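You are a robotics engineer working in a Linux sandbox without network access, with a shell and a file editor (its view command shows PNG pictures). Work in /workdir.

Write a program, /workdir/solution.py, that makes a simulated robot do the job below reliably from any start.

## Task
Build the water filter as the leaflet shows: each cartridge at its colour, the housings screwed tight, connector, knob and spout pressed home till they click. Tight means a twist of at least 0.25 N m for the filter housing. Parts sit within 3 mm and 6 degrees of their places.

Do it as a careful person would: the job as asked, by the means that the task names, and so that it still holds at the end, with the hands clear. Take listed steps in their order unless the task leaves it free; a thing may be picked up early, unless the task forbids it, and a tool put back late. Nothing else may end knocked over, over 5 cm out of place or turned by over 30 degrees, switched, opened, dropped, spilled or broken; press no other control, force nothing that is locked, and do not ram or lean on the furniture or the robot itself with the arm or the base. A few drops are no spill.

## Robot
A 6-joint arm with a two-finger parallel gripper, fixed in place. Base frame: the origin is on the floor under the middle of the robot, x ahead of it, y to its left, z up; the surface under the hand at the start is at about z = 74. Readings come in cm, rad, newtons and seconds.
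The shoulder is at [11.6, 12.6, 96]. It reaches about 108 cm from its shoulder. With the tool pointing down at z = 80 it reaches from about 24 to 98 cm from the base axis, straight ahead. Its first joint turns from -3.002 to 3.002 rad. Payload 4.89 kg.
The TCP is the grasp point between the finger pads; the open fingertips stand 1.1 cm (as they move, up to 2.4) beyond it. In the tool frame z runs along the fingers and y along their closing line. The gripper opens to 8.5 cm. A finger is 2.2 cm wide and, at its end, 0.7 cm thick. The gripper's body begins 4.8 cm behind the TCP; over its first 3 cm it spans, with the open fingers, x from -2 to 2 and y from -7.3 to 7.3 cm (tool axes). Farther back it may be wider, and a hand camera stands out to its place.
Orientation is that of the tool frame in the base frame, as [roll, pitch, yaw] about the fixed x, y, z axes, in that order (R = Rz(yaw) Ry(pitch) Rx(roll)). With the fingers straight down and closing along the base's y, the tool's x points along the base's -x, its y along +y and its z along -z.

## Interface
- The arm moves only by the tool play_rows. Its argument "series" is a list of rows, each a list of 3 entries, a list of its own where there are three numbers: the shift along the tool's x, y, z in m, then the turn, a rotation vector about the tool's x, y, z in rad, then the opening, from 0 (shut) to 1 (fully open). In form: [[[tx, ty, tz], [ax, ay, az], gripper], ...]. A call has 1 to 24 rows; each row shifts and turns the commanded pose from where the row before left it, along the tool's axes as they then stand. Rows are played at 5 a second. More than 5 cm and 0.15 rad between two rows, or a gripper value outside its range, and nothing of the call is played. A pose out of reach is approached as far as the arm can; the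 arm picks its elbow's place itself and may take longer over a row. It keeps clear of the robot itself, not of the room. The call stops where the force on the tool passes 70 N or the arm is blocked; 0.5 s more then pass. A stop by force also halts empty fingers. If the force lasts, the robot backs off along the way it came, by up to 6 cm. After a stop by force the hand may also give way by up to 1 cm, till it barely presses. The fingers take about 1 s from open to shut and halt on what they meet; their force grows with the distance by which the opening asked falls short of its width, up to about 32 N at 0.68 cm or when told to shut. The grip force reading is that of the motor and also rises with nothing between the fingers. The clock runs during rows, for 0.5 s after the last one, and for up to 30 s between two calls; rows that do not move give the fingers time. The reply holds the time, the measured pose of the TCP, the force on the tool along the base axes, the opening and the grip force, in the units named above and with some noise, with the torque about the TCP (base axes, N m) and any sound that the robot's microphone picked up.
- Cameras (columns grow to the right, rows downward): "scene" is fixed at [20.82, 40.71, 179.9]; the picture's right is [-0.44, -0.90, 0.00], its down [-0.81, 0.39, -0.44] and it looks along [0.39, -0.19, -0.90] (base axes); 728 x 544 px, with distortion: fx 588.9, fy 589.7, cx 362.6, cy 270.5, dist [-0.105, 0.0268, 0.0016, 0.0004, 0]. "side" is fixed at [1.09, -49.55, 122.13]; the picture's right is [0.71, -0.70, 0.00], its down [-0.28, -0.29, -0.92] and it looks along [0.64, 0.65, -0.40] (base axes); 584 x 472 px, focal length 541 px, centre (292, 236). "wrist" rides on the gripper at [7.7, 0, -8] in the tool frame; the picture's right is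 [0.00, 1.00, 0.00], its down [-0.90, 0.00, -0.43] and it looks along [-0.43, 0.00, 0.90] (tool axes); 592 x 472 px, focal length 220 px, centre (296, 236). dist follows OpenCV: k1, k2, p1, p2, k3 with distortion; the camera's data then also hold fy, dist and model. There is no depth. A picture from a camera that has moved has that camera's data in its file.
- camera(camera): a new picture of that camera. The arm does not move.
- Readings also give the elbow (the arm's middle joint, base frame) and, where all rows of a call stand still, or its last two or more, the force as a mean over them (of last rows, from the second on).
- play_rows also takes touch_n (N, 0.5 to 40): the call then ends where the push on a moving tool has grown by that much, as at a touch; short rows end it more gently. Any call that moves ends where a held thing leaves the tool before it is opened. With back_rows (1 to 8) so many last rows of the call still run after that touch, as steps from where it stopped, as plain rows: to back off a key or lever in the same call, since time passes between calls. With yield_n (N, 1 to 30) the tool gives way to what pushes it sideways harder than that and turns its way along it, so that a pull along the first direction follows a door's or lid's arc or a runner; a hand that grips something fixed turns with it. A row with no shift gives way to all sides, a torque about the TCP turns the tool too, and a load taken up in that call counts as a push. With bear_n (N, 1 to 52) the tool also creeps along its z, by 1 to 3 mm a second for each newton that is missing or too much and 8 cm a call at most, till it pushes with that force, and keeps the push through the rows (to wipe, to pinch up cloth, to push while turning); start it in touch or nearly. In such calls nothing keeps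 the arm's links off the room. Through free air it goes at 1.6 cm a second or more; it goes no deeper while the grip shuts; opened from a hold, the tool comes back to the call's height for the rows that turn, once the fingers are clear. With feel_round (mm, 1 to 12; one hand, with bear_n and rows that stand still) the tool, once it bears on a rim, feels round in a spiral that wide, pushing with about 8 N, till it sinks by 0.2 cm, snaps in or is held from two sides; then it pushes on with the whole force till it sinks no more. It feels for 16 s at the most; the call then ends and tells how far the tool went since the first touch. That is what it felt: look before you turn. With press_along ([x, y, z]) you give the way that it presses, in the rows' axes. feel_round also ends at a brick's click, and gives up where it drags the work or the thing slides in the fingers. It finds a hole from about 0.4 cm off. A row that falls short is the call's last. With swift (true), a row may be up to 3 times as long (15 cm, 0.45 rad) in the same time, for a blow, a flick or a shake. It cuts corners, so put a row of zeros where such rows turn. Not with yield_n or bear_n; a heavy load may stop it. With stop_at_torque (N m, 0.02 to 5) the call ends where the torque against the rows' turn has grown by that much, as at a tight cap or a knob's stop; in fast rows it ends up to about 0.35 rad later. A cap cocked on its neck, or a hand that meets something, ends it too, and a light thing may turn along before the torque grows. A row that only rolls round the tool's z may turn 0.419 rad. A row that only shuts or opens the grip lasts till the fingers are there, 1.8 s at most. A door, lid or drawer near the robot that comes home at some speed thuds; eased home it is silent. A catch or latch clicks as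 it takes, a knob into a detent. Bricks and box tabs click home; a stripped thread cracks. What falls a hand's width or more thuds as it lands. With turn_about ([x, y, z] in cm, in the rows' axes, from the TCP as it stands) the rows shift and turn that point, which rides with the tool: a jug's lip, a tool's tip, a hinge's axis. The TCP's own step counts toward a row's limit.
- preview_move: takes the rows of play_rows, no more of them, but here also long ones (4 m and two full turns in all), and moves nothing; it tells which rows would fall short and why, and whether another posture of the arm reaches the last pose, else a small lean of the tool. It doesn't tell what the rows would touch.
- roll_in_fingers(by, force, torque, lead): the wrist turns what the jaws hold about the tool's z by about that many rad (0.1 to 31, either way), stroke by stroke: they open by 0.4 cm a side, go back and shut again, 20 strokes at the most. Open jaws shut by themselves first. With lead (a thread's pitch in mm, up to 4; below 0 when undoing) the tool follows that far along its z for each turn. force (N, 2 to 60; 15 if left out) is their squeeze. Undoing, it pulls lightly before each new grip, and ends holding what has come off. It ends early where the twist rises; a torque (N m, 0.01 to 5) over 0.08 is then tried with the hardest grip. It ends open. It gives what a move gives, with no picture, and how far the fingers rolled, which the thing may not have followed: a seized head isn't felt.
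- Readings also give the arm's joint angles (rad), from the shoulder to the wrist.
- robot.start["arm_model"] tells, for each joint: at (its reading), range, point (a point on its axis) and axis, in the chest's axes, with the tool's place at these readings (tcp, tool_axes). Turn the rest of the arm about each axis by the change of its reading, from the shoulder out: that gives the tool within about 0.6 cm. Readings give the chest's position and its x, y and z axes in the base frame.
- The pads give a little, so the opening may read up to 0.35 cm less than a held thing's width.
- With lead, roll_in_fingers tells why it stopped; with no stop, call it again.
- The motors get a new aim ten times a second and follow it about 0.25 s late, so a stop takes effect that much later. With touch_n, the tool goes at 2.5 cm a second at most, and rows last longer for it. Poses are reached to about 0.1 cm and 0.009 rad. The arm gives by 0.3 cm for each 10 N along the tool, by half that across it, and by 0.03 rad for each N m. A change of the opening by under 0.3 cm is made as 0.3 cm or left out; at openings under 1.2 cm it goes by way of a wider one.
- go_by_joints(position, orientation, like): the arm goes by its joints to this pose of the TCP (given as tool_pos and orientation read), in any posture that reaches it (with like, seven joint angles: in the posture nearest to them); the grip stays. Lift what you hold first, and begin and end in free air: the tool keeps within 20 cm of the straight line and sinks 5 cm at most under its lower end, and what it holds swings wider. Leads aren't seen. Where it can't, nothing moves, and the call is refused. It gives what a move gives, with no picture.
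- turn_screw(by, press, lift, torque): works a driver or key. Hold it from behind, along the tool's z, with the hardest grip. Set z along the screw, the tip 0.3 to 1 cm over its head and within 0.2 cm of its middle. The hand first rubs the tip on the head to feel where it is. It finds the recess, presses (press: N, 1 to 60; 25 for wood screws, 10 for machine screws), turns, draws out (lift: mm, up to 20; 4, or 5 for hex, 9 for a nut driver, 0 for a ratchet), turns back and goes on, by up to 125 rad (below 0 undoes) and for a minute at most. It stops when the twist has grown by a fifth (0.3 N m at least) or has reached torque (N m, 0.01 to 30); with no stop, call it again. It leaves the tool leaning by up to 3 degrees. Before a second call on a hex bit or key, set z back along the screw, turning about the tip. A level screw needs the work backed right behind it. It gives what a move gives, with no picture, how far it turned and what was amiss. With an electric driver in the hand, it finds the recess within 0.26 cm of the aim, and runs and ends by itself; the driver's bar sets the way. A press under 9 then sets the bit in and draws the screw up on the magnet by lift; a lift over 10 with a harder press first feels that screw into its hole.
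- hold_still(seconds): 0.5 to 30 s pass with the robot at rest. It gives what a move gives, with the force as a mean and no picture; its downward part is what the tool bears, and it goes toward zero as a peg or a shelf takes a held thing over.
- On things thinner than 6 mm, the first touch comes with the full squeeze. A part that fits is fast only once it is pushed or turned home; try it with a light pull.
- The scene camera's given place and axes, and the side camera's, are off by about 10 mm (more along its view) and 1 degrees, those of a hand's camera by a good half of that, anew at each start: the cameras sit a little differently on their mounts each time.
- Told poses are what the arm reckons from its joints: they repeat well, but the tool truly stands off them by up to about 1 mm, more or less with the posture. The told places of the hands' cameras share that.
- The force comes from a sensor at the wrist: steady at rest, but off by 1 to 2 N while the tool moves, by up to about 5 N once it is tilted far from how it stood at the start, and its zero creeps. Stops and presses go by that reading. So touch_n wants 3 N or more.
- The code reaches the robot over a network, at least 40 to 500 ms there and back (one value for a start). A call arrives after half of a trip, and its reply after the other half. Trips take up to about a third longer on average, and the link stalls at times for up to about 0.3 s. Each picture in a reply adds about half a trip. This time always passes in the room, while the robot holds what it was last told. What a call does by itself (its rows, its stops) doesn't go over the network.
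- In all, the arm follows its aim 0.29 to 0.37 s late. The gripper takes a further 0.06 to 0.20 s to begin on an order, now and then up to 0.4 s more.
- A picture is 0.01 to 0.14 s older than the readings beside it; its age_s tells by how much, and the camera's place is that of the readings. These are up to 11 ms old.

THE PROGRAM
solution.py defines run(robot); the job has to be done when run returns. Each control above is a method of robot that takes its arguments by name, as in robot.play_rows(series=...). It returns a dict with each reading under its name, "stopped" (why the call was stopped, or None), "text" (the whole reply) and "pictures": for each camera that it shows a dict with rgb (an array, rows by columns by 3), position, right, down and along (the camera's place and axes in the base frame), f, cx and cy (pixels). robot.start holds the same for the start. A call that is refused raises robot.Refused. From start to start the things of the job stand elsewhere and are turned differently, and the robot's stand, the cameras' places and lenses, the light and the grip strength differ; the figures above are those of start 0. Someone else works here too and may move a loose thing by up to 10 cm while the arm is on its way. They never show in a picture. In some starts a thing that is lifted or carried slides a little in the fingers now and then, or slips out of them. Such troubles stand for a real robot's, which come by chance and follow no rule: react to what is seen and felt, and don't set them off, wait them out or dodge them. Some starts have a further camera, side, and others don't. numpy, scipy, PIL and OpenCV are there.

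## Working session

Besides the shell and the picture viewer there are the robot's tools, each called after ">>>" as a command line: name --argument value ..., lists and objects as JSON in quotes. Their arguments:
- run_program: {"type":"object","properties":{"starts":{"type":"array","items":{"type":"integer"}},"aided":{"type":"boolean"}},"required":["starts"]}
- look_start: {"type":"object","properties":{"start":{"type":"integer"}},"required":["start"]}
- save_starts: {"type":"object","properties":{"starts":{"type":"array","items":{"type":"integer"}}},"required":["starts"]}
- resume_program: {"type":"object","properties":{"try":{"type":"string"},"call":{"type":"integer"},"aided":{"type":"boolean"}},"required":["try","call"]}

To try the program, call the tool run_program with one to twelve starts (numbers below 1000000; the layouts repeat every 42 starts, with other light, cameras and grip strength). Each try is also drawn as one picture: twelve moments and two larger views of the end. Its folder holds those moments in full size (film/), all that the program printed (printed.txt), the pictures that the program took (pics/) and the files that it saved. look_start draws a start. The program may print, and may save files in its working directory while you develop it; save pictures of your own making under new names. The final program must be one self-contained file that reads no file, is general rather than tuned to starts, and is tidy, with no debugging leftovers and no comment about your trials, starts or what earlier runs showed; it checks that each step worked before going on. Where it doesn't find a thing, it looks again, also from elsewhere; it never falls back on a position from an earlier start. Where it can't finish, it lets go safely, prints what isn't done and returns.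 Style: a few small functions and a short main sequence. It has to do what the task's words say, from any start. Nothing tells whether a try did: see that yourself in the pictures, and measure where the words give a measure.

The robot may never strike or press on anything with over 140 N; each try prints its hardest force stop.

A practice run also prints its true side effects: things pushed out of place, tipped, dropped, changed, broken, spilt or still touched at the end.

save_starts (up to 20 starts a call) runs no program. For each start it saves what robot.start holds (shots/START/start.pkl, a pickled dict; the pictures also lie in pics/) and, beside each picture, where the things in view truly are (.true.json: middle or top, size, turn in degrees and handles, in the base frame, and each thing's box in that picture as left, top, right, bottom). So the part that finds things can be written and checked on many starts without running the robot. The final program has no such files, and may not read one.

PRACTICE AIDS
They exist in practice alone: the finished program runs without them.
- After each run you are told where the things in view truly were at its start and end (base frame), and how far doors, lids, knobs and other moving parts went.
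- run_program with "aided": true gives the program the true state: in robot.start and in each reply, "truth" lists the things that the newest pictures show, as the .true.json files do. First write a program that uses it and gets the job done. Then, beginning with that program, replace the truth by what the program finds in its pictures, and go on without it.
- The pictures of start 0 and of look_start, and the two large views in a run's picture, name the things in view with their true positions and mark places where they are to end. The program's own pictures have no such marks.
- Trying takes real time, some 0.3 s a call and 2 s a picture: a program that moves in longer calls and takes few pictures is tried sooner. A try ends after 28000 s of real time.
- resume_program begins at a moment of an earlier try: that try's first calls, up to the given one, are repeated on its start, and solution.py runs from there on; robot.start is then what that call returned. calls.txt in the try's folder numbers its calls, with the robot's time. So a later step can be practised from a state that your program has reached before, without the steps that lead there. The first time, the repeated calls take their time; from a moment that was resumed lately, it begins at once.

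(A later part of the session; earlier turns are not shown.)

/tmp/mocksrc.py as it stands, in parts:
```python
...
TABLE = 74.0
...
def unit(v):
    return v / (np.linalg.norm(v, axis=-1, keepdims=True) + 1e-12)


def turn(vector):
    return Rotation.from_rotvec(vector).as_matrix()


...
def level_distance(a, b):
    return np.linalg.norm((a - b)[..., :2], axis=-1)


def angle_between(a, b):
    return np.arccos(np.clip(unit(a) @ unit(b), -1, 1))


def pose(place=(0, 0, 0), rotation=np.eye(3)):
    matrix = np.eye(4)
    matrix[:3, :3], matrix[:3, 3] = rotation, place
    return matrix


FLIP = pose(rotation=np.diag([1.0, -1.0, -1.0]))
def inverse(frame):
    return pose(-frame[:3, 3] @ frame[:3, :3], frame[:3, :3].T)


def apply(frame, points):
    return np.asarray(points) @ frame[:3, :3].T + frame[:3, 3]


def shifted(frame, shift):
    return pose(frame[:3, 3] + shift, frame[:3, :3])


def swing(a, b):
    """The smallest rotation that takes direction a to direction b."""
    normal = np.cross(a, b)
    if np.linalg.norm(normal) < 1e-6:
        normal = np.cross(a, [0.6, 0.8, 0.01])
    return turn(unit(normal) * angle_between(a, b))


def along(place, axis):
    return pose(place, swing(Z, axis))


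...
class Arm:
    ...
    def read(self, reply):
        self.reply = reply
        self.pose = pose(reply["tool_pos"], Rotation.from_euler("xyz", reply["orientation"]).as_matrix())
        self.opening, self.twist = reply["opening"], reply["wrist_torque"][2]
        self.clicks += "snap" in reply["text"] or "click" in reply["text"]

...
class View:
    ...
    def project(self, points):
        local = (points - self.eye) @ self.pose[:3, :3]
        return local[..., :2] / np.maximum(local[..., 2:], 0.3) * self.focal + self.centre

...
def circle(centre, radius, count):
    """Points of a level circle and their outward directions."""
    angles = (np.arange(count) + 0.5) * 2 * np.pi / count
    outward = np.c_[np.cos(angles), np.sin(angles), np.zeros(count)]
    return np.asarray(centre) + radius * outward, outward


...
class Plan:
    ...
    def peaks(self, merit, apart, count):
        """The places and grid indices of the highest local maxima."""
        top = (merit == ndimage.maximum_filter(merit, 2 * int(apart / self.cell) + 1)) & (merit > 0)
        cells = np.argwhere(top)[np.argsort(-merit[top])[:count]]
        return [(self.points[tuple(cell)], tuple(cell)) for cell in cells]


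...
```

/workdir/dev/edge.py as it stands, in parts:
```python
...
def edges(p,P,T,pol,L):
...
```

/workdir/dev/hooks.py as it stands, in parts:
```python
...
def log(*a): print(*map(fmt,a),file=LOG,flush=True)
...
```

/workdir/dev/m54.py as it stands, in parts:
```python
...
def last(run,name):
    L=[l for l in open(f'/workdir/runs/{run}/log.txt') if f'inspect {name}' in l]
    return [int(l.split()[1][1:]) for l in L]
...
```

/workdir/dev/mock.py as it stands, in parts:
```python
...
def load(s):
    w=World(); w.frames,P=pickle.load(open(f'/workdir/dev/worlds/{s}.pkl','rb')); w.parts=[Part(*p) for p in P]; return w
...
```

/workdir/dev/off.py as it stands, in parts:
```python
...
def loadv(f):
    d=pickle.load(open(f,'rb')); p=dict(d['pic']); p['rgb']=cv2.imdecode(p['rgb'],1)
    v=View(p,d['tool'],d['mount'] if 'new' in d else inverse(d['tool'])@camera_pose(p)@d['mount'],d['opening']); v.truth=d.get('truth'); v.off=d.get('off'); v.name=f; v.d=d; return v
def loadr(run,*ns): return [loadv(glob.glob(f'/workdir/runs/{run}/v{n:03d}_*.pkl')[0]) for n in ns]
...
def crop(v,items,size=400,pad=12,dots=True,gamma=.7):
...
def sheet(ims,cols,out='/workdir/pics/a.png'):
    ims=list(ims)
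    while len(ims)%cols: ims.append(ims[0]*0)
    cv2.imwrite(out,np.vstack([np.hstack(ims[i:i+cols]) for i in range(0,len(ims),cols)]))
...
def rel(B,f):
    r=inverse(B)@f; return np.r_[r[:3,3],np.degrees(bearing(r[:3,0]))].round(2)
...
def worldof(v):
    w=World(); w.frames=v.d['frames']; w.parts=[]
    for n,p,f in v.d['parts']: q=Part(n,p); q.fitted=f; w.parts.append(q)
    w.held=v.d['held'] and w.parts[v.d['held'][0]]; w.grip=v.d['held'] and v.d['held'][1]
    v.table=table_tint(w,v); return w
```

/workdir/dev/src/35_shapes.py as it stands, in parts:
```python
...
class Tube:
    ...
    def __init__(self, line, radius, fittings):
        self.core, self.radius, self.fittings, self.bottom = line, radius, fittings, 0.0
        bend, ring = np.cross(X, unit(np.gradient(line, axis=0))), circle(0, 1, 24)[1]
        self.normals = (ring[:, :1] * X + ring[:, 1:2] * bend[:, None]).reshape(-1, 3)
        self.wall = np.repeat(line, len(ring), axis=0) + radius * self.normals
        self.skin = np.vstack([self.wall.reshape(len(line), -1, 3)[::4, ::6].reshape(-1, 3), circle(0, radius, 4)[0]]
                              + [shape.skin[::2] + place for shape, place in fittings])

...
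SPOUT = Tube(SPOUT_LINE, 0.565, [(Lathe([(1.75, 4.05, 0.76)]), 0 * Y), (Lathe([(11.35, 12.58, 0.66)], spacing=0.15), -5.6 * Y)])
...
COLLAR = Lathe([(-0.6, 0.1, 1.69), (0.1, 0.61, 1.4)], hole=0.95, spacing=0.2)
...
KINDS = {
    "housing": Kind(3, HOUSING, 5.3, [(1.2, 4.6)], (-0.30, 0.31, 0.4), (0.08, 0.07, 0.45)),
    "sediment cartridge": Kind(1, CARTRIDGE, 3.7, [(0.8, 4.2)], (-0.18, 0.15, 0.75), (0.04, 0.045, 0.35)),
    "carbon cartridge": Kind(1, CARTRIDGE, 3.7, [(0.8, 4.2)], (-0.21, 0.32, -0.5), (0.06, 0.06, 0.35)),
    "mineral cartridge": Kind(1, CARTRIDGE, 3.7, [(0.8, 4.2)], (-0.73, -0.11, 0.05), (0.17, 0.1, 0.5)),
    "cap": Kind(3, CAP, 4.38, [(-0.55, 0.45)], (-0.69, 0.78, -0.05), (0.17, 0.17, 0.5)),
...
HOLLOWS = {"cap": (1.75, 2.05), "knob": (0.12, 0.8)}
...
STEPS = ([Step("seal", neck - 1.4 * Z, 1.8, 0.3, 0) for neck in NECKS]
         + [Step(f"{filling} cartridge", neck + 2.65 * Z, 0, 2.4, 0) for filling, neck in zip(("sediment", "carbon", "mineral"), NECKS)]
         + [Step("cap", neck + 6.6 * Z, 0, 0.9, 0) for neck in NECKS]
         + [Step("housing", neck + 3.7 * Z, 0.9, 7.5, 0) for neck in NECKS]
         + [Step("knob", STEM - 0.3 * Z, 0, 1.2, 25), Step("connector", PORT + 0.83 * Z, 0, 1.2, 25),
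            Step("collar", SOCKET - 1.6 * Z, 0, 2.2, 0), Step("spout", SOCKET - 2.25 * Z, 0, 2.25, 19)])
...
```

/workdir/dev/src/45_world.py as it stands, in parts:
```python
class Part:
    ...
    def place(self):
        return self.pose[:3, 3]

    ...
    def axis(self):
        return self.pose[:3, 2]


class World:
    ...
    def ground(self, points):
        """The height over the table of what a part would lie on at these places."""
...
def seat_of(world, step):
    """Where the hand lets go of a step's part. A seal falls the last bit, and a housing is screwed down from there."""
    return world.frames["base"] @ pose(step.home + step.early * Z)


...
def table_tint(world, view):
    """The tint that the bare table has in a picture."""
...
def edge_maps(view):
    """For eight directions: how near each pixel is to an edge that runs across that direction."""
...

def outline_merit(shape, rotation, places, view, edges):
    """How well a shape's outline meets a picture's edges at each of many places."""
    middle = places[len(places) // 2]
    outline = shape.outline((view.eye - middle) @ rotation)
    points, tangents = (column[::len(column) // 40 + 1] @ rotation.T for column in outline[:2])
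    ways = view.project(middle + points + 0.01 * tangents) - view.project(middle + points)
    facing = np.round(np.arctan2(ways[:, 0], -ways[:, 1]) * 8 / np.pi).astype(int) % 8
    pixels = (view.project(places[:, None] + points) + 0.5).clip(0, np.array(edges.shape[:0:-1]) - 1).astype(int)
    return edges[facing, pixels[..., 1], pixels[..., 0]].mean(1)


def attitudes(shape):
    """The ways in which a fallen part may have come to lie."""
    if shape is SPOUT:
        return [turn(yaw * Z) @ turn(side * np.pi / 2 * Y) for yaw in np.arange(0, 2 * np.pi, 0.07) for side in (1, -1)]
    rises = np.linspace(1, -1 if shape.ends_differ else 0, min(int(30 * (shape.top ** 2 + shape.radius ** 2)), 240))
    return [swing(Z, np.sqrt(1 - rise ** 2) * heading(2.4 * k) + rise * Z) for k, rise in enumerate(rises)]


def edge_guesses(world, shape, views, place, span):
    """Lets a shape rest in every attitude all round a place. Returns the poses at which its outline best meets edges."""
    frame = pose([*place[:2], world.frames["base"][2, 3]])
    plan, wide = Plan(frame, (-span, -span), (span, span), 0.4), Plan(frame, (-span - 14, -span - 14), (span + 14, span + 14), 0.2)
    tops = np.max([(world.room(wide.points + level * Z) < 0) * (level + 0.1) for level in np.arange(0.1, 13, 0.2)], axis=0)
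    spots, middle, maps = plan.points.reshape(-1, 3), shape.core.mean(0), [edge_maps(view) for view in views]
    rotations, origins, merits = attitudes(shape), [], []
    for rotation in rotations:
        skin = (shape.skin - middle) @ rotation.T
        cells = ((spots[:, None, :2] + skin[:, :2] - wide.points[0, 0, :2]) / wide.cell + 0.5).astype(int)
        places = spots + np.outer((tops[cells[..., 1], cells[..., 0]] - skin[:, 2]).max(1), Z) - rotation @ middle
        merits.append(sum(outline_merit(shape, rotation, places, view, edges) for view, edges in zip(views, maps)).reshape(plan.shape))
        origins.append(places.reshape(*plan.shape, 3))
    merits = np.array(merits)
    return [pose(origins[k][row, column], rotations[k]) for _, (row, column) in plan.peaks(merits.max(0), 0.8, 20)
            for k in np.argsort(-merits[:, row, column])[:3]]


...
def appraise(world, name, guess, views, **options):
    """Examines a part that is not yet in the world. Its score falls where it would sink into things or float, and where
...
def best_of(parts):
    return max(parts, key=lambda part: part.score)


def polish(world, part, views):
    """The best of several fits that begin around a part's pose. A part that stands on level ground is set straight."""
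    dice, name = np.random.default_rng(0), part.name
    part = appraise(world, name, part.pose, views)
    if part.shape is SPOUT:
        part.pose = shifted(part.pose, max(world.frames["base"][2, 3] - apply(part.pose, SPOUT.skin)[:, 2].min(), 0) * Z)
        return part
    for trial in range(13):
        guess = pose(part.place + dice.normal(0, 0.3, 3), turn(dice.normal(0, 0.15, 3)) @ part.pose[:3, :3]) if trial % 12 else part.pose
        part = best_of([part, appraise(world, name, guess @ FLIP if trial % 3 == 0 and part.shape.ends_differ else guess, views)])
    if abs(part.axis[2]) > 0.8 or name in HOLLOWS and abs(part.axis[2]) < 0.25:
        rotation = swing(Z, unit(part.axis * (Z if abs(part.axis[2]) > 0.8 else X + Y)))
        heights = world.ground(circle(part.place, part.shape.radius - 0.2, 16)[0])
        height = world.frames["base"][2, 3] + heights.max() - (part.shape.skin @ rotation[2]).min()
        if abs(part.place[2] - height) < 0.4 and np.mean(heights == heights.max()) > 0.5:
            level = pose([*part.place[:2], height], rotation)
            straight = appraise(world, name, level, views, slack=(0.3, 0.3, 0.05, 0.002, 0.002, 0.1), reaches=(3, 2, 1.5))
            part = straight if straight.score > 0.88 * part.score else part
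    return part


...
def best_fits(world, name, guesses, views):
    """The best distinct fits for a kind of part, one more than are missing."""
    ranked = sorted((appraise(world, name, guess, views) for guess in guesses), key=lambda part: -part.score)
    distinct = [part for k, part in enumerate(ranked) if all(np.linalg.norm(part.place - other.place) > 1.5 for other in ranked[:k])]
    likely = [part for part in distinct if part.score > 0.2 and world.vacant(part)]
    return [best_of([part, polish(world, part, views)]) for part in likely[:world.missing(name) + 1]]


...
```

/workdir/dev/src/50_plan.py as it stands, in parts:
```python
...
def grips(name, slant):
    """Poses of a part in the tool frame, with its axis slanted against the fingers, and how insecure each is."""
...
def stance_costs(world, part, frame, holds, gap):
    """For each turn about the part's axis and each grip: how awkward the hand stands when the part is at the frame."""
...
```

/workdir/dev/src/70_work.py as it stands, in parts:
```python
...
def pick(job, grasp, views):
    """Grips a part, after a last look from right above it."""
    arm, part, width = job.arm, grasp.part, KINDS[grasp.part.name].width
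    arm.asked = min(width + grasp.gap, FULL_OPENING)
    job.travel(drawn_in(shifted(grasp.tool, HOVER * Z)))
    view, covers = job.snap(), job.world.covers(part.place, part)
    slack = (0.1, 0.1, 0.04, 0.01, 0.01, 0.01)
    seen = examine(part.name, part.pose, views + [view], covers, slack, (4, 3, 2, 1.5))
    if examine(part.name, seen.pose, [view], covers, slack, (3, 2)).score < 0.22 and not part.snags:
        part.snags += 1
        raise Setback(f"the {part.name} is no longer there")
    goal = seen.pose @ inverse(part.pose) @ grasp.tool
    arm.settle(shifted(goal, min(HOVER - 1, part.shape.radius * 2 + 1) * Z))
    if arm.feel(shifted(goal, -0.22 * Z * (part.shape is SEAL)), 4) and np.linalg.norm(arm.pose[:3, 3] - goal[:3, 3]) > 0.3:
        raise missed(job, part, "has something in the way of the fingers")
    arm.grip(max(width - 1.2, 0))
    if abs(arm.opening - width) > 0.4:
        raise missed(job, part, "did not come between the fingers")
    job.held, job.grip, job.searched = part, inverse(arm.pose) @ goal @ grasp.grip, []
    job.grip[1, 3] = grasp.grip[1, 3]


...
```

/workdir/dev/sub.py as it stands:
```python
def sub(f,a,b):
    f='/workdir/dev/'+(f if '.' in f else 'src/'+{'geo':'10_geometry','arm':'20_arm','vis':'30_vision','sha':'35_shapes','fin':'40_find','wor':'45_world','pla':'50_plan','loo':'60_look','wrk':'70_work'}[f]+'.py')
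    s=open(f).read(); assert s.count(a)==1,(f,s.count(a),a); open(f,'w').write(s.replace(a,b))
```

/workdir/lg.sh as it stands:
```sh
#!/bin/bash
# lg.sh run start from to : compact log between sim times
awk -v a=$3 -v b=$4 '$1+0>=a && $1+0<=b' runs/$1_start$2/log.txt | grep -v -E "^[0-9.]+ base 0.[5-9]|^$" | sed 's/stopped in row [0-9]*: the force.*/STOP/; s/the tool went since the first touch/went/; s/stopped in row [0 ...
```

```bash
cd /workdir/dev; cat > m73.py <<'EOF'
from off import *
import re,time
for f in sorted(glob.glob('/workdir/runs/01[89]_start*/log.txt')):
    run=f.split('/')[-2]
    for l in open(f):
        m=re.match(r'[\d.]+ #(\d+) inspect spout (\w+) ([\d.]+) .* err(\[.*\]) t(\d+)/(\d+)',l)
        if not m or int(m[6])<30 or int(m[5])<30: continue
        n=int(m[1]); 
        if m[2]=='False': n-=4
        V=loadr(run,n-1,n); w=worldof(V[1])
        for v in V: v.table=table_tint(w,v)
        P=[p for p in w.parts if p.name=='spout']
        T=[t for v in V for t in v.truth if t['name']=='filter spout']
        if not P or not T: continue
        part=P[0]; w.parts.remove(part); t=T[0]; t0=time.time()
        s=polish(w,part,V); B=w.frames['base']
        print(run[6:],n,rel(B,pose(t['centre']))[:3].round(0),'true',t['tilt'],'old',m[2][0],m[3],m[4],'new %.0f'%np.degrees(angle_between(s.axis,Z)),'%.2f'%s.score,((apply(s.pose,[0,-2.8,8])-t['centre'])@B[:3,:3]).round(2),'%.1fs'%(time.time()-t0),flush=True)
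EOF
cat > e5.py <<'EOF'
from sub import sub
sub('wor','''def polish(world, part, views):
    """The best of several fits that begin around a part's pose. A part that stands on level ground is set straight."""
    dice, name = np.random.default_rng(0), part.name
    part = appraise(world, name, part.pose, views)
    if part.shape is SPOUT:
        part.pose = shifted(part.pose, max(world.frames["base"][2, 3] - apply(part.pose, SPOUT.skin)[:, 2].min(), 0) * Z)
        return part
    for trial in range(13):
        guess = pose(part.place + dice.normal(0, 0.3, 3), turn(dice.normal(0, 0.15, 3)) @ part.pose[:3, :3]) if trial % 12 else part.pose
        part = best_of([part, appraise(world, name, guess @ FLIP if trial % 3 == 0 and part.shape.ends_differ else guess, views)])
    if abs(part.axis[2]) > 0.8 or name in HOLLOWS and abs(part.axis[2]) < 0.25:
        rotation = swing(Z, unit(part.axis * (Z if abs(part.axis[2]) > 0.8 else X + Y)))
        heights = world.ground(circle(part.place, part.shape.radius - 0.2, 16)[0])
        height = world.frames["base"][2, 3] + heights.max() - (part.shape.skin @ rotation[2]).min()
        if abs(part.place[2] - height) < 0.4 and np.mean(heights == heights.max()) > 0.5:
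            level = pose([*part.place[:2], height], rotation)
            straight = appraise(world, name, level, views, slack=(0.3, 0.3, 0.05, 0.002, 0.002, 0.1), reaches=(3, 2, 1.5))
            part = straight if straight.score > 0.88 * part.score else part
    return part
''','''def straighten(world, part, views):
    """Sets a part straight that seems to rest on level ground, unless the pictures speak against that."""
    rotation, spout = part.pose[:3, :3], part.shape is SPOUT
    if spout and abs(rotation[2, 0]) > 0.95:
        rotation = swing(rotation[:, 0], rotation[2, 0] * Z) @ rotation
    elif not spout and (abs(part.axis[2]) > 0.8 or part.name in HOLLOWS and abs(part.axis[2]) < 0.25):
        rotation = swing(Z, unit(part.axis * (Z if abs(part.axis[2]) > 0.8 else X + Y)))
    else:
        return part
    heights = world.ground(apply(part.pose, SPOUT.skin) if spout else circle(part.place, part.shape.radius - 0.2, 16)[0])
    height = world.frames["base"][2, 3] + heights.max() - (part.shape.skin @ rotation[2]).min() - 0.1 * spout
    if abs(part.place[2] - height) > (1.5 if spout else 0.4) or np.mean(heights == heights.max()) <= 0.5:
        return part
    level, slack = pose([*part.place[:2], height], rotation), (0.3, 0.3, 0.05, 0.002, 0.002, 0.1)
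    straight = appraise(world, part.name, level, views, slack=slack, reaches=(6, 5, 4, 3, 2, 1.5)[0 if spout else 3:])
    return straight if straight.score > 0.88 * part.score else part


def polish(world, part, views):
    """The best of several fits that begin around a part's pose."""
    dice, shape = np.random.default_rng(0), part.shape
    part, middle = appraise(world, part.name, part.pose, views), pose(shape.core.mean(0) * (shape is SPOUT))
    for trial in range(1, 7) if shape is SPOUT else range(13):
        jolt = pose(dice.normal(0, 0.3, 3), turn(dice.normal(0, 0.05 if shape is SPOUT else 0.15, 3))) if trial % 12 else pose()
        guess = part.pose @ middle @ jolt @ inverse(middle)
        part = best_of([part, appraise(world, part.name, guess @ FLIP if trial % 3 == 0 and shape.ends_differ else guess, views)])
    return straighten(world, part, views)
''')
sub('sha','''        self.core, self.radius, self.fittings, self.bottom = line, radius, fittings, 0.0
''','''        self.core, self.radius, self.fittings, self.ends_differ = line, radius, fittings, False
''')
sub('wrk','''.score < 0.22 and not part.snags:''','''.score < 0.22 and not part.snags and part.shape is not SPOUT:''')
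EOF
python3 e5.py; grep -n "shape.bottom\|SPOUT.bottom" src/*.py | cut -c1-150; timeout 560 python3 m73.py
```

```text
src/45_world.py:104:    slim = shape.top - shape.bottom > 2 * shape.radius
src/45_world.py:105:    groups = [[pose(-shape.bottom * Z)], [along(shape.radius * Z, heading(angle)) for angle in np.arange(16) * np.pi / 16]]
src/45_world.py:106:    lift = 0.42 * shape.radius - 0.9 * shape.bottom
src/45_world.py:286:    face = part.shape.top if part.axis[2] > 0 else part.shape.bottom
src/50_plan.py:101:        yield from ((10 + 10 * (part.axis[2] > 0.95), slant, pose(spots[0] - part.shape.bottom * Z)) for slant in slants if abs(sla
src/60_look.py:174:        seen.pose = seen.pose @ pose((part.shape.top + part.shape.bottom) * Z) @ FLIP
art56 342 [21. -8.  1.] true 95 old T 0.55 [0.02 0.02 -0.06] new 93 0.56 [-0.   -0.   -0.08] 0.6s
art56 345 [21. -8.  1.] true 95 old T 0.44 [0.00 -0.02 -0.05] new 92 0.59 [ 0.   -0.02 -0.05] 0.6s
art56 348 [21. -8.  1.] true 95 old T 0.33 [-0.01 -0.06 -0.12] new 92 0.58 [-0.01 -0.06 -0.21] 0.6s
art56 351 [21. -8.  1.] true 95 old F 0.33 [0.09 -0.05 -0.12] new 93 0.59 [ 0.02 -0.05 -0.02] 0.6s
art57 400 [ 29. -15.   1.] true 92 old T 0.54 [-0.04 0.17 0.05] new 90 0.56 [-0.04  0.18  0.03] 0.5s
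art57 409 [ 7. -9.  1.] true 91 old T 0.61 [0.00 -0.02 0.15] new 90 0.63 [ 0.03 -0.01 -0.08] 0.7s
art58 367 [21. -6.  2.] true 88 old T 0.48 [0.28 -0.05 1.00] new 93 0.50 [ 0.28 -0.1   1.33] 0.6s
art58 377 [ -6. -21.   1.] true 91 old T 0.53 [-0.04 0.23 0.11] new 90 0.52 [-0.02  0.26  0.  ] 0.7s
art65 288 [11. -4.  2.] true 93 old T 0.39 [0.20 -0.29 0.64] new 95 0.57 [-0.13  0.18  0.19] 0.6s
art65 291 [11. -4.  2.] true 93 old T 0.38 [0.14 -0.07 0.82] new 94 0.56 [-0.16  0.16  0.24] 0.6s
art65 300 [ 9. -4.  5.] true 88 old T 0.64 [-0.11 -0.02 -0.02] new 87 0.65 [-0.12 -0.02  0.02] 0.8s
art65 303 [ 9. -4.  5.] true 88 old T 0.61 [-0.18 -0.04 0.11] new 89 0.63 [-0.17 -0.06  0.3 ] 0.7s
art68 339 [23. -9.  1.] true 96 old T 0.59 [0.01 0.02 -0.07] new 96 0.61 [-0.11 -0.1  -0.19] 0.6s
art68 342 [23. -9.  1.] true 96 old T 0.43 [-0.18 0.18 -0.10] new 95 0.63 [-0.1   0.03 -0.11] 0.6s
art69 258 [16. -5.  1.] true 95 old T 0.78 [0.07 0.21 0.21] new 95 0.78 [0.08 0.23 0.2 ] 0.6s
art69 261 [16. -5.  1.] true 95 old T 0.78 [-0.01 0.13 0.13] new 96 0.78 [-0.01  0.13  0.11] 0.6s
art71 272 [17. -9.  1.] true 94 old T 0.71 [0.18 0.06 0.25] new 95 0.71 [0.18 0.06 0.25] 0.6s
art74 217 [34. -9.  1.] true 92 old T 0.65 [0.11 0.04 0.17] new 92 0.65 [0.11 0.04 0.06] 0.6s
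art74 221 [  9. -22.   1.] true 91 old F 0.65 [0.47 0.25 -0.15] new 90 0.53 [ 0.11 -0.02  0.06] 0.7s
art74 227 [  9. -22.   1.] true 91 old T 0.49 [0.08 -0.06 0.29] new 90 0.46 [ 0.16 -0.1   0.07] 0.7s
art74 230 [  9. -22.   1.] true 91 old T 0.52 [0.04 -0.05 0.26] new 90 0.53 [ 0.09 -0.04  0.07] 0.7s
art74 257 [ 2. -5.  3.] true 109 old T 0.61 [0.02 0.02 -0.01] new 108 0.63 [ 0.    0.03 -0.12] 0.7s
art74 266 [  4. -15.   1.] true 91 old T 0.51 [0.01 0.48 0.67] new 90 0.64 [ 0.09 -0.05  0.04] 0.7s
art74 295 [14. -5.  3.] true 107 old T 0.36 [-0.82 0.02 0.71] new 106 0.46 [-0.38 -0.02 -0.11] 0.6s
art75 369 [35. -6.  1.] true 91 old T 0.72 [0.11 0.02 -0.06] new 91 0.72 [ 0.12  0.03 -0.03] 0.6s
art75 378 [35. -6.  1.] true 91 old T 0.78 [0.06 0.07 -0.02] new 91 0.78 [ 0.06  0.08 -0.14] 0.5s
art75 387 [34. -7.  1.] true 92 old T 0.73 [0.10 -0.02 -0.04] new 92 0.73 [ 0.1  -0.02 -0.07] 0.6s
art75 396 [26. -2.  2.] true 91 old T 0.77 [0.02 0.07 -0.17] new 90 0.71 [ 0.03  0.09 -0.09] 0.6s
art75 398 [26. -2.  2.] true 91 old T 0.74 [0.08 0.13 0.01] new 90 0.75 [ 0.09  0.13 -0.03] 0.6s
art75 400 [25. -2.  2.] true 91 old T 0.54 [-0.32 -0.67 -0.10] new 90 0.54 [-0.22 -0.38 -0.07] 0.6s
art75 404 [-16. -19.   1.] true 91 old F 0.54 [0.48 -0.60 -0.40] new 90 0.59 [ 0.05  0.11 -0.04] 0.6s
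art75 410 [-16. -19.   1.] true 91 old T 0.64 [0.14 0.12 0.06] new 90 0.64 [ 0.14  0.12 -0.02] 0.6s
art75 413 [-16. -19.   1.] true 91 old T 0.62 [0.01 0.07 0.10] new 90 0.62 [ 0.03  0.1  -0.05] 0.7s
art76 299 [23. -6.  1.] true 77 old T 0.52 [-0.22 0.17 0.77] new 78 0.68 [-0.03  0.09 -0.08] 0.6s
art76 302 [23. -6.  1.] true 77 old T 0.64 [-0.15 0.13 0.40] new 79 0.68 [-0.14  0.1   0.2 ] 0.6s
art76 311 [26. -7.  2.] true 91 old T 0.71 [0.05 0.15 -0.11] new 92 0.73 [0.06 0.15 0.02] 0.6s
art76 315 [  3. -18.   1.] true 91 old T 0.51 [0.48 0.27 0.11] new 90 0.52 [ 0.49  0.31 -0.09] 0.6s
```

```bash
cd /workdir/dev; cat > e6.py <<'EOF'
from sub import sub
sub('wor','''def outline_merit(shape, rotation, places, view, edges):
    """How well a shape's outline meets a picture's edges at each of many places."""
    middle = places[len(places) // 2]
    outline = shape.outline((view.eye - middle) @ rotation)
    points, tangents = (column[::len(column) // 40 + 1] @ rotation.T for column in outline[:2])
    ways = view.project(middle + points + 0.01 * tangents) - view.project(middle + points)
    facing = np.round(np.arctan2(ways[:, 0], -ways[:, 1]) * 8 / np.pi).astype(int) % 8
    pixels = (view.project(places[:, None] + points) + 0.5).clip(0, np.array(edges.shape[:0:-1]) - 1).astype(int)
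    return edges[facing, pixels[..., 1], pixels[..., 0]].mean(1)
''','''def outline_merit(shape, rest, places, slopes, view, edges):
    """How well a shape's outline meets a picture's edges where it rests at each of many places, with a slope for each."""
    middle = places[len(places) // 2]
    points, tangents = (column[::len(column) // 40 + 1] for column in shape.outline(apply(inverse(rest), view.eye - middle))[:2])
    ways = view.project(middle + apply(rest, points + 0.01 * tangents)) - view.project(middle + apply(rest, points))
    facing = np.round(np.arctan2(ways[:, 0], -ways[:, 1]) * 8 / np.pi).astype(int) % 8
    points = places[:, None] + apply(rest, points) + (slopes @ apply(rest, points).T)[..., None] * Z
    pixels = (view.project(points) + 0.5).clip(0, np.array(edges.shape[:0:-1]) - 1).astype(int)
    return edges[facing, pixels[..., 1], pixels[..., 0]].mean(1)
''')
sub('wor','''    """Lets a shape rest in every attitude all round a place. Returns the poses at which its outline best meets edges."""''',
'''    """Lets a shape rest in every attitude all round a place, the spout at the slope that brings it lowest. Returns the
    poses at which its outline best meets edges."""''')
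sub('wor','''    spots, middle, maps = plan.points.reshape(-1, 3), shape.core.mean(0), [edge_maps(view) for view in views]
    rotations, origins, merits = attitudes(shape), [], []
    for rotation in rotations:
        skin = (shape.skin - middle) @ rotation.T
        cells = ((spots[:, None, :2] + skin[:, :2] - wide.points[0, 0, :2]) / wide.cell + 0.5).astype(int)
        places = spots + np.outer((tops[cells[..., 1], cells[..., 0]] - skin[:, 2]).max(1), Z) - rotation @ middle
        merits.append(sum(outline_merit(shape, rotation, places, view, edges) for view, edges in zip(views, maps)).reshape(plan.shape))
        origins.append(places.reshape(*plan.shape, 3))
    merits = np.array(merits)
    return [pose(origins[k][row, column], rotations[k]) for _, (row, column) in plan.peaks(merits.max(0), 0.8, 20)
            for k in np.argsort(-merits[:, row, column])[:3]]
''','''    spots, maps = plan.points.reshape(-1, 3), [edge_maps(view) for view in views]
    grades = np.array([[x, y, 0] for x, y in product((0, -0.08, 0.08, -0.18, 0.18, -0.32, 0.32) if shape is SPOUT else (0,), repeat=2)])
    rests, tried = [pose(rotation=rotation) @ pose(-shape.core.mean(0)) for rotation in attitudes(shape)], []
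    for rest in rests:
        skin = apply(rest, shape.skin)
        cells = ((spots[:, :2] + skin[:, None, :2] - wide.points[0, 0, :2]) / wide.cell + 0.5).astype(int)
        under = np.float32(tops[cells[..., 1], cells[..., 0]])
        heights = np.array([(under - np.float32(skin @ (Z + grade))[:, None]).max(0) for grade in grades])
        places, slopes = spots + np.outer(heights.min(0), Z), grades[heights.argmin(0)]
        tried.append(np.c_[places, slopes, sum(outline_merit(shape, rest, places, slopes, *seen) for seen in zip(views, maps))])
    tried = np.reshape(tried, (len(rests), *plan.shape, 7))
    return [along(tried[k, row, column, :3], Z - tried[k, row, column, 3:6]) @ rests[k]
            for _, (row, column) in plan.peaks(tried[..., 6].max(0), 0.8, 20) for k in np.argsort(-tried[:, row, column, 6])[:3]]
''')
EOF
python3 e6.py; cat m36.py; cd ..; for s in 68 69 71 73; do echo $s; grep "TESTDROP spout\|found spout\|missing.*spout\|GIVEUP spout" runs/019_start$s/log.txt | tail -8| cut -c1-120; ls runs/019_start$s/*search_near* | tail -30 | sed 's/.*v\([0-9]*\)_.*/\1/' | tr '\n' ' '; echo; done
```

```text
from m31 import *
import time
exec(open('comb.py').read())
TRUE={'housing':'filter housing','seal':'housing seal','spout':'filter spout'}
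ims=[]
for r,ns,name,c,span in (('016_start2',(140,141,142,143),'collar',[56,-9,75],10),('016_start2',(156,157),'collar',[58,-6,75],2.5),('016_start0',(33,34),'seal',None,2.5),('016_start0',(36,37,38,39),'seal',None,10)):
    V=loadr(r,*ns)
    for v in V: w=worldof(v)
    if c is None: c=apply(w.frames['base'],NECKS[2])
    c=np.array(c,float); w.parts=[p for p in w.parts if p.name!=name or p.fitted]
    t=time.time(); G=comb(w,name,V,c,span); t1=time.time()-t
    P=[examine(name,g,V,w.covers(g[:3,3]),(.4,.4,.3,.2,.2,.2),(4,3,2,1.5)) for g in G]; o=np.argsort([-p.score for p in P])
    T=min([x for v in V for x in v.truth if TRUE.get(name,name) in x['name']],key=lambda x:np.linalg.norm(x['centre']-c))
    print(r,name,round(t1,1),round(time.time()-t,1),T['centre'],T['tilt'])
    for k in o[:4]: print('   ',k,round(P[k].score,2),P[k].place-T['centre'],round(np.degrees(angle_between(P[k].axis,Z))),at_rest(w,P[k]),round(colour_match(name,P[k].pose,V),2))
    ims+=[crop(v,[(P[o[0]].shape,P[o[0]].pose)],280,15) for v in V[:2]]
sheet(ims,4)
68
2637.10 missing ['cap', 'spout'] cpu 1164
2676.30 missing ['cap', 'spout'] cpu 1207
2715.10 missing ['cap', 'spout'] cpu 1251
2767.10 missing ['cap', 'spout'] cpu 1267
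2790.60 missing ['cap', 'spout'] cpu 1309
2833.30 missing ['cap', 'spout'] cpu 1346
2873.10 missing ['cap', 'spout'] cpu 1394
2873.10 GIVEUP spout
388 389 390 391 392 393 404 405 406 407 408 409 410 411 412 413 414 415 426 427 428 429 430 431 432 433 434 435 436 437 
69
2274.40 missing ['spout'] cpu 621
2318.50 missing ['spout'] cpu 654
2358.00 missing ['spout'] cpu 686
2415.60 missing ['spout'] cpu 700
2438.60 missing ['spout'] cpu 732
2479.10 missing ['spout'] cpu 764
2523.90 missing ['spout'] cpu 790
2523.90 GIVEUP spout
307 308 309 310 311 312 323 324 325 326 327 328 329 330 331 332 333 334 345 346 347 348 349 350 351 352 353 354 355 356 
71
2849.70 missing ['spout'] cpu 714
2893.10 missing ['spout'] cpu 743
2934.90 missing ['spout'] cpu 772
3002.80 missing ['spout'] cpu 787
3032.70 missing ['spout'] cpu 813
3071.00 missing ['spout'] cpu 846
3113.80 missing ['spout'] cpu 872
3113.80 GIVEUP spout
340 341 342 343 344 345 356 357 358 359 360 361 362 363 364 365 366 367 378 379 380 381 382 383 384 385 386 387 388 389 
73
2518.70 missing ['spout'] cpu 694
2561.50 missing ['spout'] cpu 723
2606.10 missing ['spout'] cpu 754
2667.20 missing ['spout'] cpu 770
2690.40 missing ['spout'] cpu 801
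2730.80 missing ['spout'] cpu 829
2769.80 missing ['spout'] cpu 858
2769.80 GIVEUP spout
347 348 349 350 351 352 363 364 365 366 367 368 369 370 371 372 373 374 385 386 387 388 389 390 391 392 393 394 395 396 
```

```bash
cd /workdir/dev; cat > m74.py <<'EOF'
from off import *
import re,time
KIND=os.environ.get('KIND','spout'); TN={'spout':'filter spout','seal':'housing seal','housing':'filter housing'}.get(KIND,KIND)
for st in sys.argv[1:]:
    run=f'019_start{st}'; L=open(f'/workdir/runs/{run}/log.txt').read().split('\n')
    F=sorted(glob.glob(f'/workdir/runs/{run}/v*_search_near.pkl')); ts=[pickle.load(open(f,'rb'))['t'] for f in F]
    for l in L:
        if 'TESTDROP '+KIND not in l: continue
        t0=float(l.split()[0]); k=next((k for k,t in enumerate(ts) if t>t0),None)
        if k is None: continue
        V=[loadv(f) for f in F[k:k+4]]; w=worldof(V[-1])
        for v in V: v.table=table_tint(w,v)
        B=w.frames['base']; c=apply(B,[float(x) for x in l.split('[')[1].split(']')[0].split()]); c[2]=TABLE
        T=[t for v in V for t in v.truth if TN in t['name'] and (KIND!='spout' or t['name']==TN)]
        t1=time.time(); G=edge_guesses(w,KINDS[KIND].shape,V,c,15); t2=time.time(); R=best_fits(w,KIND,G,V)
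        mid=[0,-2.8,8] if KIND=='spout' else [0,0,0]
        t=min(T,key=lambda t:np.linalg.norm(t['centre']-c)) if T else None
        print(st,F[k].split('/')[-1][:4],t and (rel(B,pose(t['centre']))[:3].round(0),t['tilt'],round(level_distance(np.array(t['centre']),c))),'%.0f+%.0fs'%(t2-t1,time.time()-t2),
              *['%.2f d%.1f'%(r.score,np.linalg.norm(apply(r.pose,mid)-t['centre']) if t else -1) for r in R],flush=True)
EOF
(timeout 570 python3 m74.py 68 69 71 73 > /tmp/a.txt 2>&1 &  timeout 570 python3 m74.py 74 76 65 56 > /tmp/b.txt 2>&1; wait); cat /tmp/a.txt /tmp/b.txt
```

```text
68 v332 (array([23., -9.,  1.]), 96, 9) 45+12s 0.70 d0.2 0.31 d1.0
68 v344 (array([ 9., -5.,  3.]), 99, 7) 46+12s 0.47 d0.7 0.40 d5.0
69 v251 (array([16., -5.,  1.]), 95, 13) 43+9s 0.71 d0.2 0.70 d0.2
69 v263 (array([19., -2.,  2.]), 68, 5) 41+11s 0.43 d5.4 0.38 d7.9
71 v265 (array([17., -9.,  1.]), 94, 9) 37+9s 0.73 d0.2 0.36 d1.7
71 v274 (array([10.,  1.,  9.]), 38, 4) 39+12s 0.35 d8.0 0.35 d6.0
73 v281 (array([14., -6.,  3.]), 112, 8) 41+12s 0.58 d0.1 0.33 d8.1
74 v210 (array([34., -8.,  1.]), 92, 7) 43+11s 0.70 d0.1 0.45 d1.4
74 v232 (array([ 2., -5.,  3.]), 109, 9) 43+14s 0.58 d0.1 0.37 d2.0
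76 v292 (array([23., -6.,  1.]), 77, 9) 43+12s 0.55 d0.9 0.39 d2.7
76 v304 (array([26., -7.,  2.]), 91, 4) 38+12s 0.69 d0.2 0.40 d5.2
65 v263 (array([11., -4.,  2.]), 93, 7) 37+11s 0.56 d0.2 0.42 d5.7
65 v293 (array([ 9., -4.,  5.]), 88, 2) 37+13s 0.65 d0.1 0.41 d2.4
56 v335 (array([21., -8.,  1.]), 95, 9) 38+10s 0.58 d0.2 0.35 d1.5
```

```bash
cd /workdir; ./lg.sh 019 56 1540 2460 135 | grep -v "^[0-9.]* \(recover\|audit\|refind_base\|search_near\)$\|SITS \|inhand\|^    " | head -70
```

```text
1544.90 #217 inspect collar True 0.65 [11.61 -6.63 0.64] moved [0.04 -0.01 0.00] err[-0.03 -0.06 -0.04] t180/180
1544.90 grasp 5 s cost 91.12 slant 170.00 lean 10.00 gap 1.50 seats False roll -0.16
1559.10 picked w 3.36 f 33.80 [0.02 0.00 -0.01]
1561.40 set_down
1564.40 SLID set_down collar [-0.79 -9.99 12.88] tilt 180 / 179.91 w 5.36 down [0.17 -0.00 0.99]
1564.40 TESTDROP collar [8.43 -9.66 15.25]
1576.70 #222 found collar 0.68 [10.56 -7.96 0.72] err[0.03 -0.01 0.04] t176/180
1576.70 missing [] cpu 178
1590.30 #226 inspect collar True 0.68 [10.54 -7.96 0.66] moved [-0.04 0.01 -0.03] err[0.03 -0.05 0.01] t180/180
1590.30 grasp 1 s cost 34.75 slant -125.00 lean 55.00 gap 1.50 seats False roll -2.29
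1605.40 picked w 3.32 f 33.60 [0.06 0.00 -0.03]
1607.70 set_down
1627.20 #230 inspect collar True 0.50 [-8.04 -20.98 1.64] moved [-0.03 0.06 -0.06] err[0.02 -0.09 -0.11] t90/90
1627.20 grasp 2 s cost 27.50 slant -90.00 lean 0.13 gap 1.50 seats False roll -1.95
1643.20 picked w 3.32 f 33.60 [0.01 0.00 0.01]
1645.50 set_down
1662.20 #234 inspect collar True 0.46 [-7.83 -20.64 1.46] moved [0.37 -0.17 -0.21] err[0.03 0.23 -0.29] t83/90
1662.20 grasp 5 s cost 27.13 slant -90.00 lean 8.83 gap 1.50 seats False roll -0.30
1678.50 picked w 3.40 f 33.70 [0.05 0.00 0.04]
1680.80 set_down
1695.20 #238 inspect collar True 0.38 [-8.31 -21.52 1.38] moved [-0.43 0.38 -0.30] err[-0.10 -0.02 -0.27] t86/90
1695.20 grasp 4 s cost 27.14 slant -90.00 lean 8.04 gap 1.50 seats False roll -0.51
1710.10 picked w 3.36 f 33.80 [0.02 0.00 -0.00]
1712.40 set_down
1726.80 #242 inspect collar True 0.47 [-8.04 -20.91 1.48] moved [0.11 0.04 -0.19] err[-0.09 0.07 -0.27] t83/90
1726.80 grasp 5 s cost 27.12 slant -90.00 lean 7.49 gap 1.50 seats False roll -0.41
1742.50 picked w 3.32 f 33.30 [0.05 0.00 -0.02]
1744.70 set_down
1759.20 #246 inspect collar True 0.43 [-8.03 -21.00 1.80] moved [-0.03 0.03 0.12] err[-0.17 -0.12 0.05] t96/90
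1759.20 grasp 1 s cost 27.51 slant 90.00 lean 6.35 gap 1.50 seats False roll -0.37
1765.70 SETBACK pick the collar is no longer there
1773.70 #249 inspect collar True 0.40 [-7.98 -20.85 1.43] moved [0.15 -0.05 -0.37] err[-0.13 0.03 -0.32] t83/90
1773.70 grasp 4 s cost 27.28 slant -90.00 lean 9.00 gap 1.50 seats False roll -0.30
1790.70 picked w 3.32 f 34.20 [0.05 0.00 0.05]
1793.00 set_down
1807.40 #253 inspect collar True 0.46 [-7.97 -21.00 1.52] moved [0.01 -0.00 -0.16] err[-0.12 0.07 -0.23] t84/90
1807.40 grasp 4 s cost 27.25 slant -90.00 lean 6.49 gap 1.50 seats False roll -0.38
1823.00 picked w 3.36 f 34.80 [0.02 0.00 0.06]
1825.20 set_down
1839.70 #257 inspect collar True 0.46 [-7.61 -20.71 1.62] moved [0.33 -0.40 -0.07] err[-0.14 -0.06 -0.03] t85/90
1839.70 grasp 5 s cost 27.44 slant -90.00 lean 16.13 gap 1.50 seats False roll -0.26
1855.80 picked w 3.36 f 33.90 [-0.03 0.00 -0.01]
1858.10 set_down
1872.70 #261 inspect collar True 0.44 [-8.04 -20.91 1.48] moved [0.15 0.08 -0.29] err[0.10 0.29 -0.27] t97/90
1872.70 grasp 1 s cost 27.62 slant 90.00 lean 11.34 gap 1.50 seats False roll -0.46
1885.10 picked w 3.36 f 33.80 [-0.01 0.00 0.00]
1887.40 set_down
1906.50 #265 inspect collar True 0.47 [-8.66 -20.80 1.67] moved [0.20 0.68 0.13] err[0.01 -0.07 0.02] t90/90
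1906.50 grasp 3 s cost 27.41 slant -90.00 lean 5.95 gap 1.50 seats False roll 1.25
1922.70 picked w 3.32 f 33.90 [0.01 0.00 0.04]
1925.00 set_down
1941.80 #269 inspect collar True 0.41 [-8.21 -21.07 1.44] moved [0.02 0.17 -0.29] err[0.03 0.13 -0.21] t84/90
1941.80 grasp 5 s cost 27.24 slant -90.00 lean 5.78 gap 1.50 seats False roll -0.41
1958.40 picked w 3.28 f 33.70 [-0.01 0.00 -0.07]
1960.70 set_down
1974.80 #273 inspect collar True 0.45 [-8.08 -21.00 1.59] moved [0.06 0.09 -0.10] err[-0.13 -0.02 -0.06] t83/90
1974.80 grasp 5 s cost 27.25 slant -90.00 lean 6.81 gap 1.50 seats False roll -0.38
1990.70 picked w 3.28 f 33.80 [0.09 0.00 0.03]
1993.00 set_down
2007.20 #277 inspect collar True 0.47 [-7.98 -21.05 1.47] moved [0.00 0.08 -0.22] err[-0.14 0.02 -0.18] t84/90
2007.20 grasp 5 s cost 27.25 slant -90.00 lean 6.25 gap 1.50 seats False roll -0.41
2023.70 picked w 3.28 f 33.40 [-0.04 0.00 0.05]
2026.00 set_down
2040.30 #281 inspect collar True 0.44 [-8.05 -21.09 1.52] moved [-0.05 0.11 -0.12] err[-0.10 -0.01 -0.13] t84/90
2040.30 grasp 4 s cost 27.25 slant -90.00 lean 6.50 gap 1.50 seats False roll -0.36
2055.80 picked w 3.28 f 33.70 [0.04 0.00 -0.02]
2058.10 set_down
2067.90 SETBACK fetch the collar could not be taken the right way up
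2075.60 #285 inspect collar True 0.34 [-8.02 -21.06 1.49] moved [-0.08 0.04 -0.14] err[-0.07 -0.08 -0.16] t85/90
2075.60 grasp 4 s cost 27.37 slant -90.00 lean 10.58 gap 1.50 seats False roll -0.53
```

```bash
cd /workdir; ./lg.sh 019 76 1300 1750 135 | grep -v "^[0-9.]* \(recover\|audit\|refind_base\|search_near\)$\|SITS \|inhand\|^    " | head -50
```

```text
1301.60 inserted short 0.15 [0.01 0.01]
1304.60 DONE cap err[-0.02 0.04 -0.01] t0/0 
1313.90 #177 inspect housing True 0.80 [28.71 8.75 3.86] moved [0.01 0.01 0.03] err[0.04 -0.01 0.13] t91/91
1313.90 grasp 1 s cost 16.90 slant -57.00 lean 38.84 gap 1.50 seats False roll -1.25
1325.80 picked w 5.29 f 33.20 [-0.04 0.00 0.00]
1328.00 set_down
1334.00 SLID set_down housing [12.40 10.93 1.16] tilt 91 / 25.58 w 7.31 down [0.67 0.41 0.61]
1334.00 TESTDROP housing [20.82 -11.74 19.61]
1347.90 #182 found housing 0.90 [14.89 -8.35 2.87] err[0.00 0.08 0.05] t92/91
1347.90 missing [] cpu 238
1361.40 #186 inspect housing True 0.86 [14.87 -8.36 2.84] moved [-0.01 0.02 0.02] err[-0.02 0.07 0.07] t91/91
1361.40 grasp 1 s cost 17.49 slant 57.00 lean 39.02 gap 1.50 seats False roll 1.85
1374.70 picked w 5.36 f 34.00 [0.00 0.00 0.02]
1376.90 set_down
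1395.80 #190 inspect housing True 0.71 [19.97 -21.10 4.83] moved [-0.13 0.03 0.02] err[0.04 0.03 -0.03] t0/0
1395.80 grasp 1 s cost 20.64 slant 10.00 lean 9.98 gap 1.50 seats False roll 0.05
1407.70 picked w 5.36 f 34.10 [0.07 0.00 0.02]
1409.90 set_down
1424.10 #194 inspect housing True 0.69 [20.02 -21.10 4.82] moved [-0.06 -0.00 -0.06] err[-0.01 0.02 -0.04] t0/0
1424.10 grasp 1 s cost 20.64 slant 10.00 lean 9.97 gap 1.50 seats False roll 0.05
1435.10 picked w 5.36 f 33.60 [-0.02 0.00 0.02]
1437.30 set_down
1451.40 #198 inspect housing True 0.69 [19.97 -21.11 4.82] moved [-0.05 0.01 -0.03] err[0.04 0.01 -0.04] t0/0
1451.40 grasp 2 s cost 20.64 slant 10.00 lean 9.97 gap 1.50 seats False roll 0.05
1461.90 picked w 5.36 f 33.80 [-0.04 0.00 0.04]
1464.10 set_down
1477.80 #202 inspect housing True 0.70 [20.09 -21.03 4.83] moved [-0.04 -0.00 -0.05] err[0.06 -0.01 -0.03] t0/0
1477.80 grasp 1 s cost 20.64 slant 10.00 lean 9.97 gap 1.50 seats False roll 0.05
1488.20 picked w 5.36 f 33.50 [0.09 0.00 0.05]
1490.40 set_down
1504.40 #206 inspect housing True 0.71 [20.05 -21.06 4.84] moved [-0.04 -0.00 -0.06] err[0.03 -0.04 -0.02] t0/0
1504.40 grasp 2 s cost 20.64 slant 10.00 lean 9.99 gap 1.50 seats False roll 0.05
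1515.10 picked w 5.36 f 34.20 [0.06 0.00 0.02]
1517.30 set_down
1531.10 #210 inspect housing True 0.69 [19.98 -21.05 4.84] moved [-0.07 0.00 -0.08] err[0.05 -0.02 -0.02] t0/0
1531.10 grasp 2 s cost 20.64 slant 10.00 lean 9.98 gap 1.50 seats False roll 0.05
1542.00 picked w 5.36 f 34.10 [0.00 0.00 0.01]
1544.20 set_down
1558.10 #214 inspect housing True 0.70 [20.00 -21.06 4.83] moved [-0.03 0.00 -0.06] err[-0.03 -0.04 -0.03] t0/0
1558.10 grasp 1 s cost 20.64 slant 10.00 lean 9.97 gap 1.50 seats False roll 0.05
1569.80 picked w 5.36 f 33.50 [-0.06 0.00 -0.01]
1572.00 set_down
1586.10 #218 inspect housing True 0.68 [19.97 -21.03 4.83] moved [-0.02 -0.02 -0.03] err[0.04 -0.01 -0.03] t0/0
1586.10 grasp 1 s cost 20.64 slant 10.00 lean 9.98 gap 1.50 seats False roll 0.06
1597.80 picked w 5.36 f 33.30 [-0.05 0.00 0.02]
1600.00 set_down
1609.50 SETBACK fetch the housing could not be taken the right way up
1618.00 #222 inspect housing True 0.86 [39.63 8.26 3.76] moved [-0.00 0.03 -0.07] err[0.02 0.02 0.11] t92/91
1618.00 grasp 2 s cost 30.82 slant -90.00 lean 31.20 gap 1.50 seats False roll 2.28
1634.90 picked w 5.33 f 33.70 [-0.07 0.00 -0.05]
```

```bash
cd /workdir/dev; cat > m75.py <<'EOF'
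from off import *
run='019_start56'; ims=[]
for n in (230,234,238,242,246,249):
    V=loadr(run,n-1,n); w=worldof(V[1]); B=w.frames['base']
    for v in V: v.table=table_tint(w,v)
    part=[p for p in w.parts if p.name=='collar'][0]; w.parts.remove(part)
    s=polish(w,part,V); a=appraise(w,'collar',part.pose,V); b=appraise(w,'collar',part.pose@FLIP,V)
    ax=lambda p:(p.axis@B[:3,:3]).round(2)
    print(n,'prior',ax(part),'same %.2f'%a.score,ax(a),'flip %.2f'%b.score,ax(b),'polish %.2f'%s.score,ax(s),rel(B,s.pose)[:3])
    ims+=[crop(v,[(COLLAR,s.pose)],200,8,False) for v in V]
sheet(ims,6)
run='019_start76'; v=loadr(run,194)[0]; w=worldof(v); B=w.frames['base']
part=min((p for p in w.parts if p.name=='housing'),key=lambda p:np.linalg.norm(p.place-apply(B,[20,-21,5]))); st=STEPS[9]
holds,_=grips('housing',0.0); print(part.place,B[:3,3],'pick',stance_costs(w,part,part.pose,holds,1.5).min(),'put',stance_costs(w,part,seat_of(w,st),holds,.8).min())
print([(p.name[:4],rel(B,p.pose)[:3].round(0)) for p in w.parts])
EOF
python3 m75.py
```

```text
230 prior [-0.66 -0.75 -0.  ] same 0.50 [-0.65 -0.76 -0.  ] flip 0.29 [0.67 0.73 0.08] polish 0.50 [-0.65 -0.76  0.  ] [ -8.04 -20.98   1.65]
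234 prior [-0.75  0.66 -0.  ] same 0.43 [-0.75  0.65  0.11] flip 0.41 [ 0.76 -0.65 -0.1 ] polish 0.45 [-0.74  0.66  0.11] [ -8.   -20.87   1.64]
238 prior [-0.75  0.66 -0.  ] same 0.33 [-0.76  0.64  0.1 ] flip 0.35 [ 0.74 -0.66 -0.12] polish 0.38 [ 0.77 -0.63 -0.09] [ -8.18 -21.33   1.48]
242 prior [-0.75  0.66 -0.  ] same 0.46 [-0.73  0.67  0.11] flip 0.45 [ 0.73 -0.67 -0.11] polish 0.46 [-0.73  0.67  0.11] [ -8.04 -20.91   1.5 ]
246 prior [-0.75  0.66 -0.  ] same 0.41 [-0.75  0.65  0.1 ] flip 0.45 [ 0.75 -0.65 -0.1 ] polish 0.45 [ 0.76 -0.65 -0.1 ] [ -7.79 -20.68   1.51]
249 prior [ 0.76 -0.64 -0.1 ] same 0.39 [ 0.73 -0.67 -0.13] flip 0.38 [-0.73  0.67  0.12] polish 0.40 [ 0.73 -0.67 -0.13] [ -8.19 -21.12   1.8 ]
[37.278 -9.69  78.923] [59.143  9.415 74.009] pick inf put 0.0009078846401456524
[('seal', array([-11.,  -0.,   3.])), ('seal', array([-3.,  0.,  3.])), ('hous', array([40.,  8.,  4.])), ('hous', array([33., 19.,  3.])), ('mine', array([-45.,  16.,   4.])), ('cap', array([-52.,  11.,   1.])), ('cap', array([-44.,   1.,   1.])), ('knob', array([29.,  2.,  2.])), ('conn', array([28., -6.,  2.])), ('coll', array([  8., -12.,   1.])), ('spou', array([42.,  2.,  1.])), ('sedi', array([-12., -21.,   4.])), ('seal', array([-13.,   0.,   4.])), ('carb', array([-3., -0.,  7.])), ('cap', array([-3.,  0., 11.])), ('hous', array([ 20., -21.,   5.]))]
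```

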